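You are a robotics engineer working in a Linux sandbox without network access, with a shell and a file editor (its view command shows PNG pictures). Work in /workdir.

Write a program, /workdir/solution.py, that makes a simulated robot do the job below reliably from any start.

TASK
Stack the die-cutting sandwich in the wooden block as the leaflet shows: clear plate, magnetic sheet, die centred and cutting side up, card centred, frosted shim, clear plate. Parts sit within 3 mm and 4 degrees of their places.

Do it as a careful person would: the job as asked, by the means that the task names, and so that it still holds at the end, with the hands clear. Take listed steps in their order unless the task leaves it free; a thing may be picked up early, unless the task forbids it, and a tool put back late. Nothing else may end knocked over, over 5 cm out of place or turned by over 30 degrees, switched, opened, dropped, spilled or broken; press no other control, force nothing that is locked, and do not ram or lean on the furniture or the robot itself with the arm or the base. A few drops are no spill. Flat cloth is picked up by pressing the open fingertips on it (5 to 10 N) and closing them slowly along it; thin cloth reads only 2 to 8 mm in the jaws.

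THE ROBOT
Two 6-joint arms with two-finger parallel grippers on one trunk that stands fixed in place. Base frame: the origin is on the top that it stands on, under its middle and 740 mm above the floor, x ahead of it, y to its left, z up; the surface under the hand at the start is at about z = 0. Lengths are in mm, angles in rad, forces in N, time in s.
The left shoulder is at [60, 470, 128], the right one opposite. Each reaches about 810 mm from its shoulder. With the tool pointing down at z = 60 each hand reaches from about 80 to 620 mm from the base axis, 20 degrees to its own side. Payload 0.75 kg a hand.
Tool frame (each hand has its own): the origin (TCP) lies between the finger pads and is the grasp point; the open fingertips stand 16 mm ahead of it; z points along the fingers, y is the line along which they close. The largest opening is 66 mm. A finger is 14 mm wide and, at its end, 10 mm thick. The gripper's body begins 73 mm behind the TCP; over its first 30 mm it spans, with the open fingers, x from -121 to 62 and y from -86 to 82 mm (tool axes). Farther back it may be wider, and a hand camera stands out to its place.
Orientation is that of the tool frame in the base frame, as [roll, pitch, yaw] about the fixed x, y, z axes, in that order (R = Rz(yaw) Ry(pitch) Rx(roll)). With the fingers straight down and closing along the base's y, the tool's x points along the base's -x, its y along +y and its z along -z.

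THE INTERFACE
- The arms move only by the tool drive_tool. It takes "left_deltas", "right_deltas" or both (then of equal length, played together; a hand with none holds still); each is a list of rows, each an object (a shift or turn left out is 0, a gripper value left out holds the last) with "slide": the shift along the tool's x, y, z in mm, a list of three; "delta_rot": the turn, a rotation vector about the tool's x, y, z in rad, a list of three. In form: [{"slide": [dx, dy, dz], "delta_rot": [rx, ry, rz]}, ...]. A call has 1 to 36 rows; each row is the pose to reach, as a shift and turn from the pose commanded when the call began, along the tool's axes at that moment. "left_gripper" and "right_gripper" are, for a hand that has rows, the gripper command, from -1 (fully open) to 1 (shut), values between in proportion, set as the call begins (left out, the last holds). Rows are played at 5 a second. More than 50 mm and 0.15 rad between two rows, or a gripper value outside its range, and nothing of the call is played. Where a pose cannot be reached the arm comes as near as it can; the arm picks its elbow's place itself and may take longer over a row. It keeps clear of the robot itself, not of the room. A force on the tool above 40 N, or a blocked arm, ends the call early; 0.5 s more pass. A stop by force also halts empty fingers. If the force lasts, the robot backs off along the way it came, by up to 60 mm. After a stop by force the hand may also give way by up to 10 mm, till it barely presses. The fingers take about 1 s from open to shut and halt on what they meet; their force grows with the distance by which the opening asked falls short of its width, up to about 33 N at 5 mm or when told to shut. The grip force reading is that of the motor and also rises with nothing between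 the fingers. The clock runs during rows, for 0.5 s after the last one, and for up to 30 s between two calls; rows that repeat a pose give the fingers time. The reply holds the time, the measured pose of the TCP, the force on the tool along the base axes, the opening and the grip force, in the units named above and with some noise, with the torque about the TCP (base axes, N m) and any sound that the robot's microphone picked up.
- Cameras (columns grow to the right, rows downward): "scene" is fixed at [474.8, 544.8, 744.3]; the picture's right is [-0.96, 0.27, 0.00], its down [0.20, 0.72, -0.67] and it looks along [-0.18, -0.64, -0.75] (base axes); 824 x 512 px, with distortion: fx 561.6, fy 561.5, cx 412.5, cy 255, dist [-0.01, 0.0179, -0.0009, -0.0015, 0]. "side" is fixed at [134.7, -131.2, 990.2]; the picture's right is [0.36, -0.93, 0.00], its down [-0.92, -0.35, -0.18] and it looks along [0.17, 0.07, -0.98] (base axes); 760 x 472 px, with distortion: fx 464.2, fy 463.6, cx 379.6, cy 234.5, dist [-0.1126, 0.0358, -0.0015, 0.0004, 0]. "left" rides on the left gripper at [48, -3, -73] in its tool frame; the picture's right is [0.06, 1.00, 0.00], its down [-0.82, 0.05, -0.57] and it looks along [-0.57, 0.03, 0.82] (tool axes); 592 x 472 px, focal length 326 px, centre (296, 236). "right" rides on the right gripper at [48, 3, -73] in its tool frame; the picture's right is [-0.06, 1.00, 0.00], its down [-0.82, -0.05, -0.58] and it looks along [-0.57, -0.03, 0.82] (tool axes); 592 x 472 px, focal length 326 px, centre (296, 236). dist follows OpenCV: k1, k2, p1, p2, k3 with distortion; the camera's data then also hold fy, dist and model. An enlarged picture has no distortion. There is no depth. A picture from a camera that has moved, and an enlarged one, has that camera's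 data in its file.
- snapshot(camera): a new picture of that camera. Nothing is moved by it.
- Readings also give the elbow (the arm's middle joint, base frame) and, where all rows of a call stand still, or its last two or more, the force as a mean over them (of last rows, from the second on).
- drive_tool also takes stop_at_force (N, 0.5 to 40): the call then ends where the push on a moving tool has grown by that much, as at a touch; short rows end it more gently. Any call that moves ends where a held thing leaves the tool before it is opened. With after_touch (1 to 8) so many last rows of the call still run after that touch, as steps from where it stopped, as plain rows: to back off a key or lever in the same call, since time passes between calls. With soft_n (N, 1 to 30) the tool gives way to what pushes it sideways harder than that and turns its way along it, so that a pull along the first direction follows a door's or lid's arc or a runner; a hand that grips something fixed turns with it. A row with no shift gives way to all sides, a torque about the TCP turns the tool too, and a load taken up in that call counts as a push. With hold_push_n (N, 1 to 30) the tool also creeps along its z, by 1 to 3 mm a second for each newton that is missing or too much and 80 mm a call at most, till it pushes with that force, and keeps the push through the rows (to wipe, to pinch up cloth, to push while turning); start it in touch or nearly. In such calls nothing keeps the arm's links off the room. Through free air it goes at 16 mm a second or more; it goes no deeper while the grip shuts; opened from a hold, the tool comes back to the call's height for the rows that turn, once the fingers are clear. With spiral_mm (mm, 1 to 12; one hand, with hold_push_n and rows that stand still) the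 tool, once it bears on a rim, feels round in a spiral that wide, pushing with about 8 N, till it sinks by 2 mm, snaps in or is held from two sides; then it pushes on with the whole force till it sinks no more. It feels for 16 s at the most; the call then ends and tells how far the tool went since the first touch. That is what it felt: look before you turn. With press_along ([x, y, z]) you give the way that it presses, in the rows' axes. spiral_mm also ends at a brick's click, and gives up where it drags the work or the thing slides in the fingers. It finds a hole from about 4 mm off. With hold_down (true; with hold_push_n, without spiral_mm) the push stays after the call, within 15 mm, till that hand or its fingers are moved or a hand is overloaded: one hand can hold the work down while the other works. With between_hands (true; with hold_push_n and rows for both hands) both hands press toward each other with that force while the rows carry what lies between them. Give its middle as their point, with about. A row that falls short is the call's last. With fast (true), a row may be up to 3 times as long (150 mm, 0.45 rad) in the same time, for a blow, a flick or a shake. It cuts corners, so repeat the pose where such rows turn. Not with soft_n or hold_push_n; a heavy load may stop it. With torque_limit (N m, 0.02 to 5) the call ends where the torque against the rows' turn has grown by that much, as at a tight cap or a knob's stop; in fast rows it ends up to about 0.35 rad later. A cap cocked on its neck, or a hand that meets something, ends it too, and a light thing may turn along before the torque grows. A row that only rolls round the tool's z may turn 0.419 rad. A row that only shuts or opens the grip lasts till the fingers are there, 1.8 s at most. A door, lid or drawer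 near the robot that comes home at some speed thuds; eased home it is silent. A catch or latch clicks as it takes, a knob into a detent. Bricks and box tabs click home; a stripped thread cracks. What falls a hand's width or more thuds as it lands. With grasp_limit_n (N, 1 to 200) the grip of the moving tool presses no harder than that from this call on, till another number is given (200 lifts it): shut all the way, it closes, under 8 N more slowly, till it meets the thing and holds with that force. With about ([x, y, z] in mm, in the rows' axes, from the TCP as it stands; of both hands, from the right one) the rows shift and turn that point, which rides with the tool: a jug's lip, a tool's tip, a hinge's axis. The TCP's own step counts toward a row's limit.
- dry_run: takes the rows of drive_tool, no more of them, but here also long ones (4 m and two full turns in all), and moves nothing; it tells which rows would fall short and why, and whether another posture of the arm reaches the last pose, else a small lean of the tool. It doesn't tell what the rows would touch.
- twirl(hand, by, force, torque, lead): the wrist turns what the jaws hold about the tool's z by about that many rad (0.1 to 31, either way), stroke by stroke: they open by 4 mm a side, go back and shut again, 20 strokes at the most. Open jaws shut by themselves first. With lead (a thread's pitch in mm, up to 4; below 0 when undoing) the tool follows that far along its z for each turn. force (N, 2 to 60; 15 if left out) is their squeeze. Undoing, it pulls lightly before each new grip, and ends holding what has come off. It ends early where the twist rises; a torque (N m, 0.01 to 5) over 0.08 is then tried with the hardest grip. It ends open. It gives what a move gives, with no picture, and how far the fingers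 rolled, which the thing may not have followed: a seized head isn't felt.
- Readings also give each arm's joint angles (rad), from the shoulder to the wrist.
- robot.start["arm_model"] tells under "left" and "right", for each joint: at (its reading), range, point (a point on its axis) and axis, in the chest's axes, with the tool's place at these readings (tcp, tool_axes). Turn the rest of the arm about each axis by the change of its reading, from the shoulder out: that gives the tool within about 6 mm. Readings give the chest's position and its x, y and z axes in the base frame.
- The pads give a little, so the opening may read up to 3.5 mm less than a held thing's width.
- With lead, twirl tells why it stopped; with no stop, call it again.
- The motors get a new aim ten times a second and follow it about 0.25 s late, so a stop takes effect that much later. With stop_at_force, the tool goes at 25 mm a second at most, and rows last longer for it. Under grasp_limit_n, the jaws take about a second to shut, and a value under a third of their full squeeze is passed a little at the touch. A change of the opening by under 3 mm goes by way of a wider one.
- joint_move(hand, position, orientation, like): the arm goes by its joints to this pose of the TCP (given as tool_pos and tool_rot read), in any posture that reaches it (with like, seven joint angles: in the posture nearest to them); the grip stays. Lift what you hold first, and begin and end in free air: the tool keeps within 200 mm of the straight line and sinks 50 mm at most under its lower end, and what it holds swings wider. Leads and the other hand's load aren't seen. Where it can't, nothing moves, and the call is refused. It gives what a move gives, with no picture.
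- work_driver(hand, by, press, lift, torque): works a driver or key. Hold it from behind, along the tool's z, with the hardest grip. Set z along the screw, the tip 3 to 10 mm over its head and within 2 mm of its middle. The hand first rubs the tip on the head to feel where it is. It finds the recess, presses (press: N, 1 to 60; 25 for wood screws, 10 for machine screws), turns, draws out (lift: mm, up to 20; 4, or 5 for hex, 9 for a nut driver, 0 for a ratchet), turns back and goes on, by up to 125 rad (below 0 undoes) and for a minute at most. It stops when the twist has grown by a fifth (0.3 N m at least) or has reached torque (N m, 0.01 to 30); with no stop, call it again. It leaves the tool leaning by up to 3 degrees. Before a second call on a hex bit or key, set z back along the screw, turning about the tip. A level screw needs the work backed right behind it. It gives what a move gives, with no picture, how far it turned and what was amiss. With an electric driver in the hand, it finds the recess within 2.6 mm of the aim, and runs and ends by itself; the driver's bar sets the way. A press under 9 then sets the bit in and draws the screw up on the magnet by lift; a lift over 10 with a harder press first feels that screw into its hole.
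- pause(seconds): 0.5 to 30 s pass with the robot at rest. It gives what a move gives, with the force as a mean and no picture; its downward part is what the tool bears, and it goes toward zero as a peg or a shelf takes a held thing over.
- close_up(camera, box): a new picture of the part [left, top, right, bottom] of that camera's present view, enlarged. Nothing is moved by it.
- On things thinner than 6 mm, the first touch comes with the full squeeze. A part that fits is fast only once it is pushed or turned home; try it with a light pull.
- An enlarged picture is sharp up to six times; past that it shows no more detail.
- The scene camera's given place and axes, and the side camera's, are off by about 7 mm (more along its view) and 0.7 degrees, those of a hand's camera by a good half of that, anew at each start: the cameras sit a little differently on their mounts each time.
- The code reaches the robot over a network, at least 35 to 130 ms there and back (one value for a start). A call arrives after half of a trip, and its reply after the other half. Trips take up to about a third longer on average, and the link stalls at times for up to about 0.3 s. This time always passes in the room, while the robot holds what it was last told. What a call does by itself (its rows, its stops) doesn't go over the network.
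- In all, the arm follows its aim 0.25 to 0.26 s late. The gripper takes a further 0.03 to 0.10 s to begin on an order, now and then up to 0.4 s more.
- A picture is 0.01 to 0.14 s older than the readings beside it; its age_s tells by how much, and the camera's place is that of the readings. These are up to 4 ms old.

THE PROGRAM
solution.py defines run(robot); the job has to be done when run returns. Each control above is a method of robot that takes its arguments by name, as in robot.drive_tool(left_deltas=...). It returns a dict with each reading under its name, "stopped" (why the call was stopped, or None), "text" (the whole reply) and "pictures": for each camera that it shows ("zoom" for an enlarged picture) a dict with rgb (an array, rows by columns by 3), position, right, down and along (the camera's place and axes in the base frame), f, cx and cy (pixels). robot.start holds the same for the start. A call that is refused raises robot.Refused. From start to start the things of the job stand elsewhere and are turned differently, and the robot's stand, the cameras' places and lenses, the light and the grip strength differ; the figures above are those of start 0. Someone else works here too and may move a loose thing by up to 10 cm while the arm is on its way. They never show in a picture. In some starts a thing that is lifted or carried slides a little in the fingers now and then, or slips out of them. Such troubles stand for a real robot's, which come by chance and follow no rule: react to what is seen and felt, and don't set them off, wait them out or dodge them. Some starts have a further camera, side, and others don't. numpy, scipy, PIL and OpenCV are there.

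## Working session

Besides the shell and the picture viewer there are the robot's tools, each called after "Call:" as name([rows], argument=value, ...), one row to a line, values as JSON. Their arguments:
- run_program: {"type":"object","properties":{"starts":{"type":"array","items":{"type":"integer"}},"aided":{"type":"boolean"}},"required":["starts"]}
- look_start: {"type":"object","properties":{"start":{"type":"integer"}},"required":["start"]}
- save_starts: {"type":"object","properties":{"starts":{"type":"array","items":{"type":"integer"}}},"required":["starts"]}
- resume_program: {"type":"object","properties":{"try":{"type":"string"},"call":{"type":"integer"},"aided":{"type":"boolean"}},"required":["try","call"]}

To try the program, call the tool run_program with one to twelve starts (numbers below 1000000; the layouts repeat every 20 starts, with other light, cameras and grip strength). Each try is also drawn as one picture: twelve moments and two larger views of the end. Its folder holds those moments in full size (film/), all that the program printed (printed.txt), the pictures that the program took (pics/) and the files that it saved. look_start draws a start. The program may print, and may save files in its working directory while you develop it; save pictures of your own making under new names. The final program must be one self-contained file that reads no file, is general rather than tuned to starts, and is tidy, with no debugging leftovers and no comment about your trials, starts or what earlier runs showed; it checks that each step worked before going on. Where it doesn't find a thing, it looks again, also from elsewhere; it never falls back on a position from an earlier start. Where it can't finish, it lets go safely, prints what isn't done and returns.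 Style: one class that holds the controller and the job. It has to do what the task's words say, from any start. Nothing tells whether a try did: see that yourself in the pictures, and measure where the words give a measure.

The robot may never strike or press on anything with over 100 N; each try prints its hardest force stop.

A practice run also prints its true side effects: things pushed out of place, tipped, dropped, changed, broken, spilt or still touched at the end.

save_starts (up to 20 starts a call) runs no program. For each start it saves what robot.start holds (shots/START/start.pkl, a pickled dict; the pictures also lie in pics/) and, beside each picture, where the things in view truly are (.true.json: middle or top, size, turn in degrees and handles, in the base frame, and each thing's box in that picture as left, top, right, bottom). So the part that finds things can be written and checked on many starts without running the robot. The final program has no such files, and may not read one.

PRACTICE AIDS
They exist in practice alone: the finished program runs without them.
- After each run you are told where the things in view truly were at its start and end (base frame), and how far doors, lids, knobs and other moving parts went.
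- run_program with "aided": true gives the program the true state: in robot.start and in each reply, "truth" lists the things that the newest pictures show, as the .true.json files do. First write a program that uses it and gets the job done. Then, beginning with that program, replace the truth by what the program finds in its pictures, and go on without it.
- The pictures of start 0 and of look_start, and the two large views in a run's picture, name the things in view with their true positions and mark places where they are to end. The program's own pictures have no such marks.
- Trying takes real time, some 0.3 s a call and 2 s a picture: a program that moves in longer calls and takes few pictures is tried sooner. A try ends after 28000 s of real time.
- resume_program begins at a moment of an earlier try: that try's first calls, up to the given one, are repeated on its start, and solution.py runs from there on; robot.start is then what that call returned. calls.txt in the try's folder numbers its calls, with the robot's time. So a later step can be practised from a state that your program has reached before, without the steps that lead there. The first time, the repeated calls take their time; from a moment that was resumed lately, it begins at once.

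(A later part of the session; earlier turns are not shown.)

View /workdir/runs/073_start916/film.png

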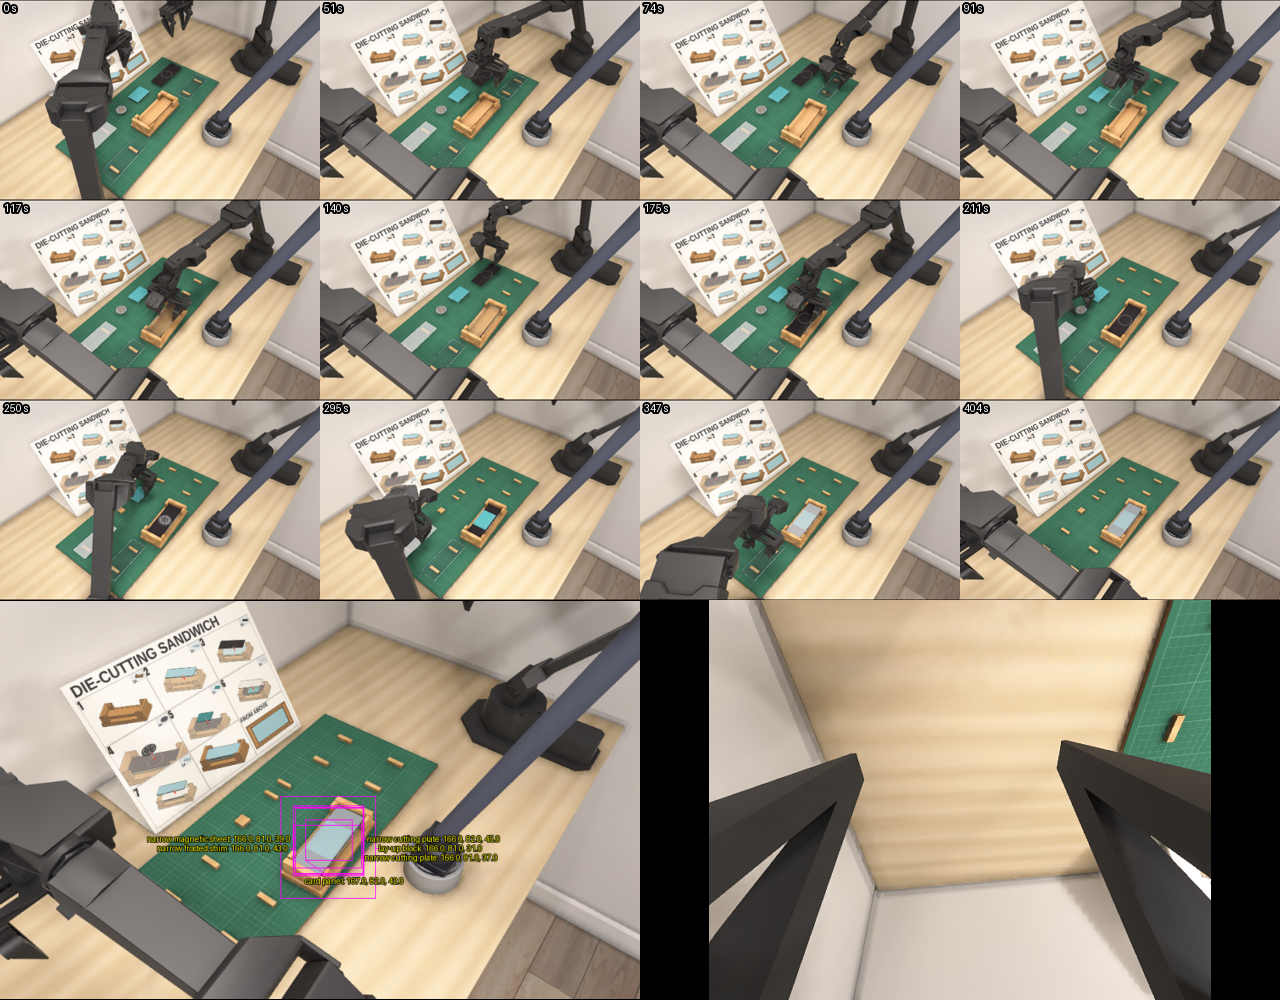

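View /workdir/runs/073_start917/film.png

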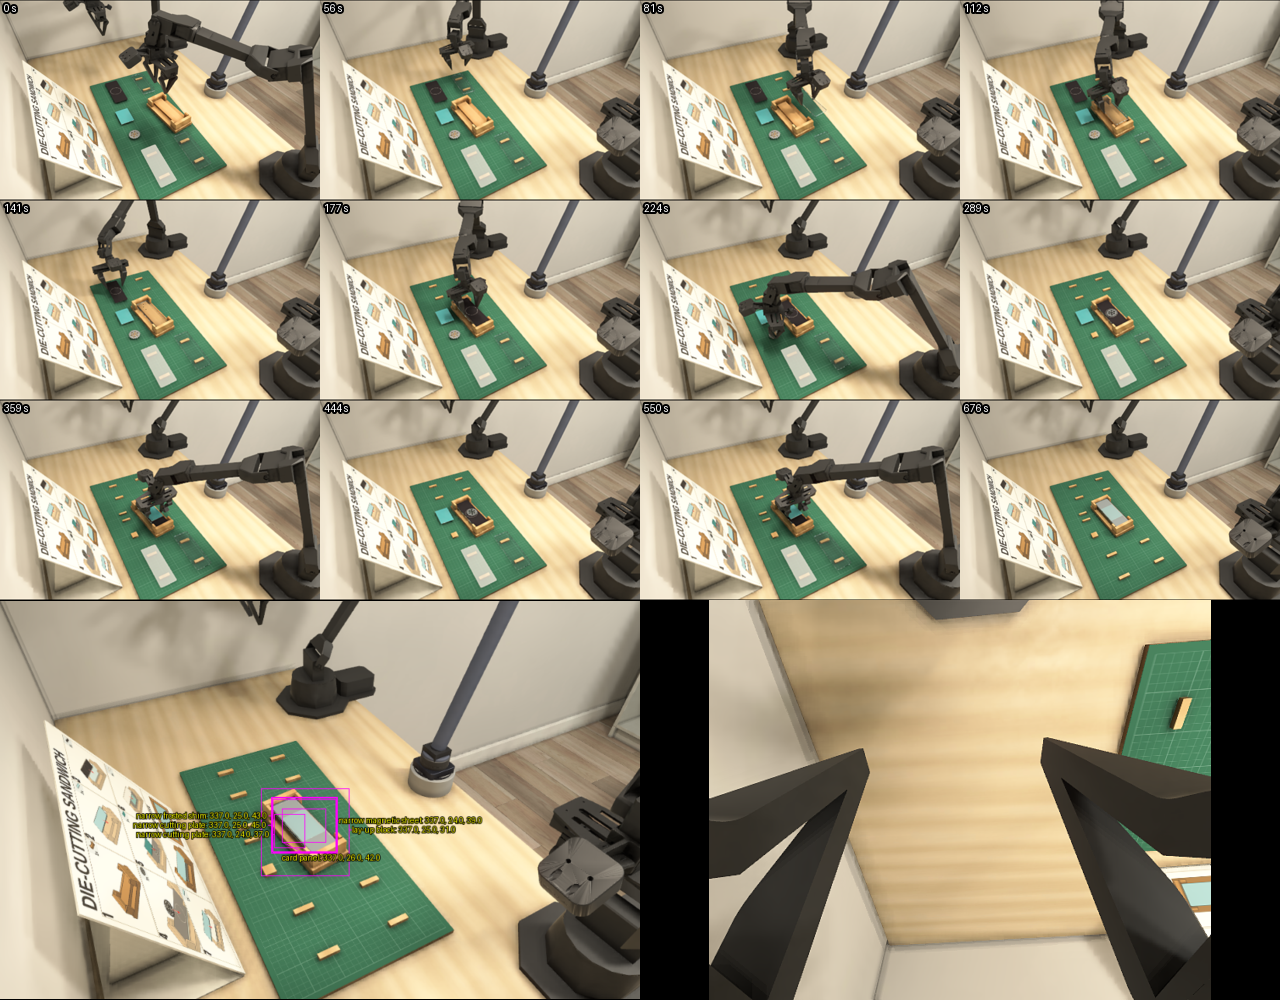

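View /workdir/runs/073_start912/film.png

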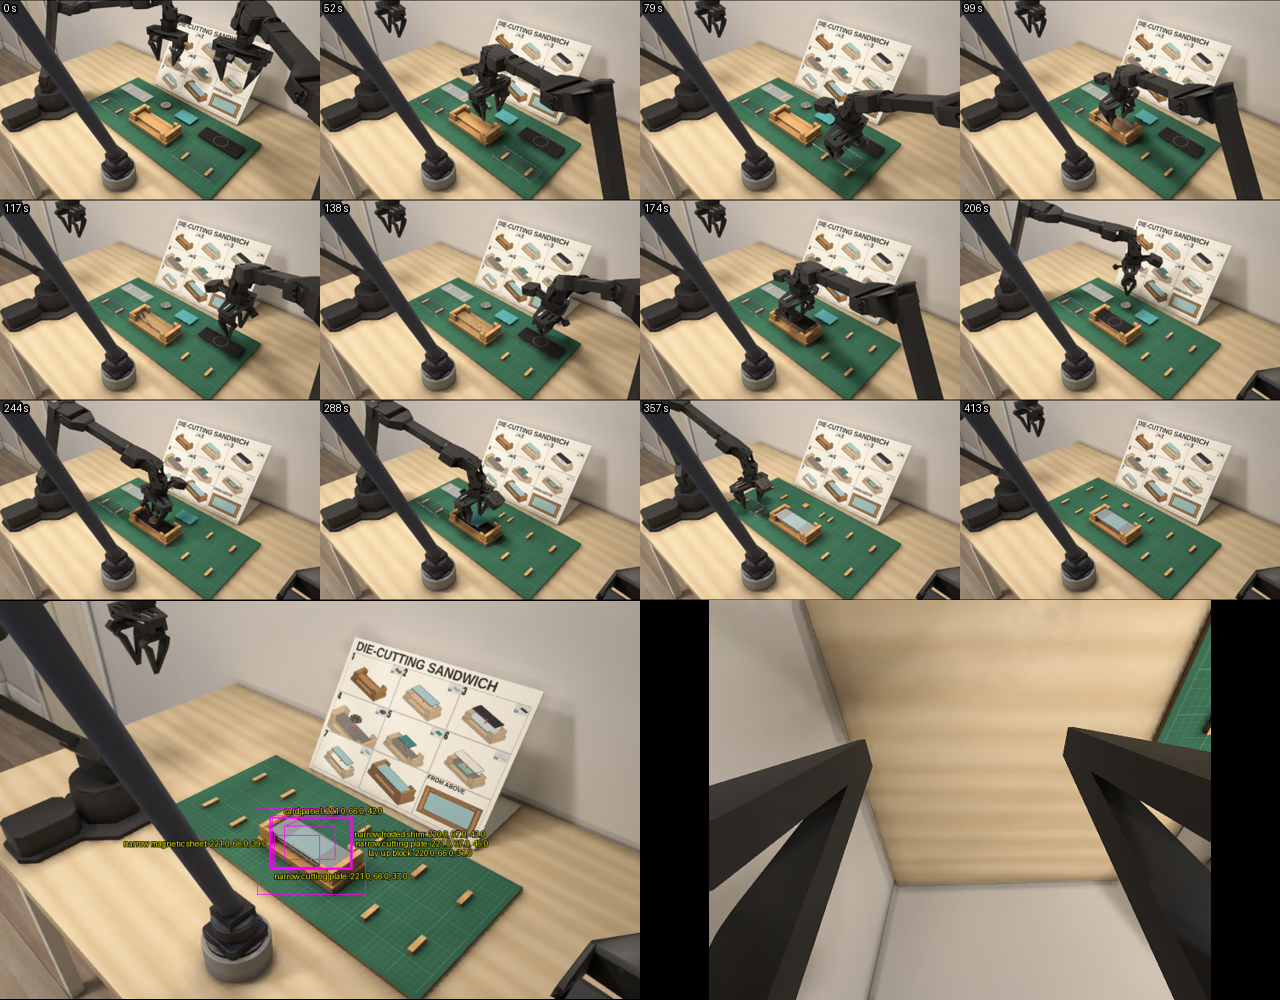

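View /workdir/runs/073_start913/film.png

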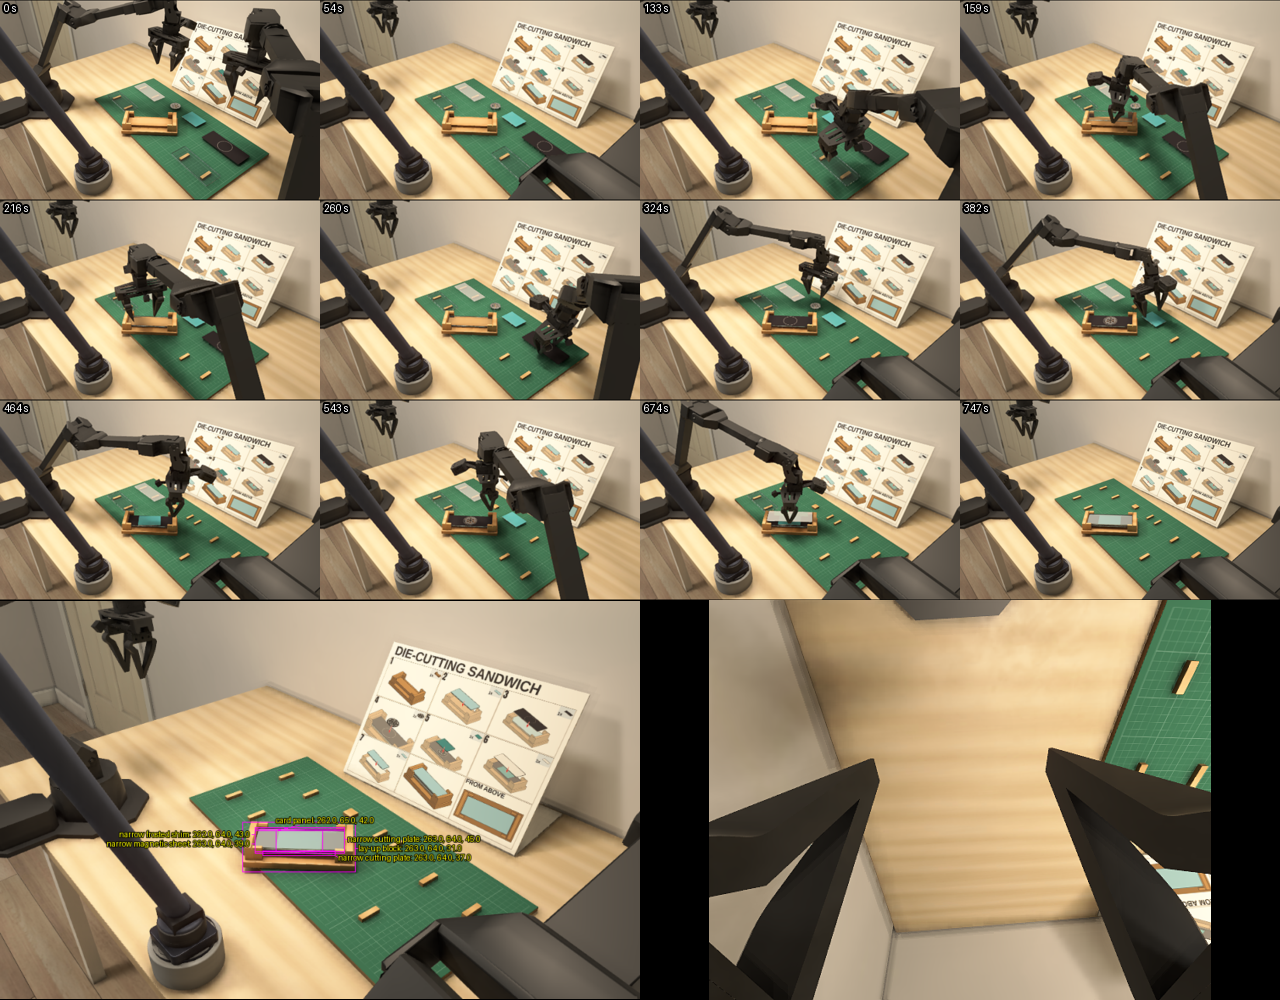

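View /workdir/runs/073_start919/film.png

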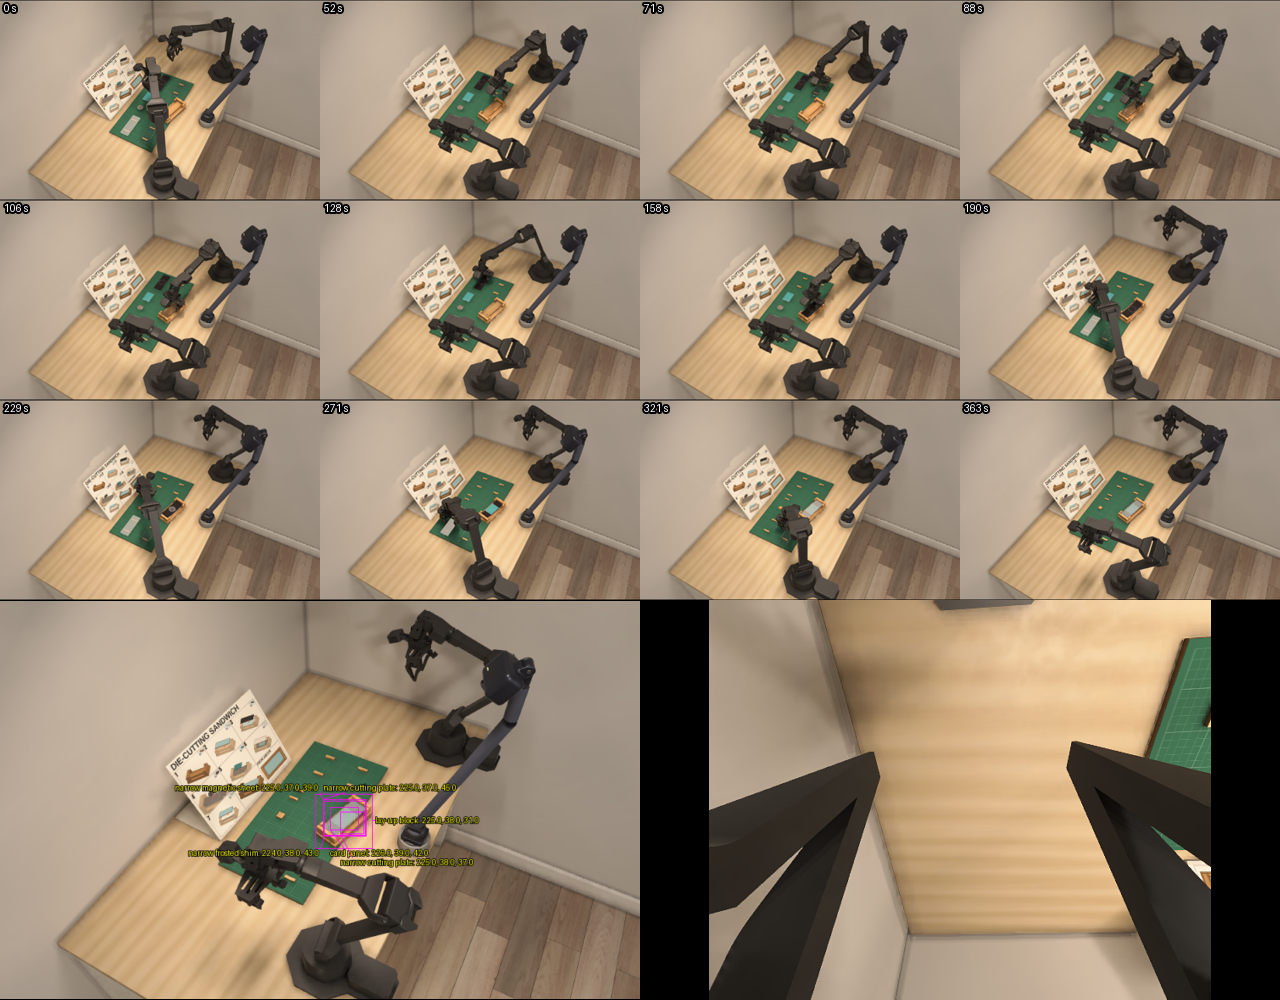

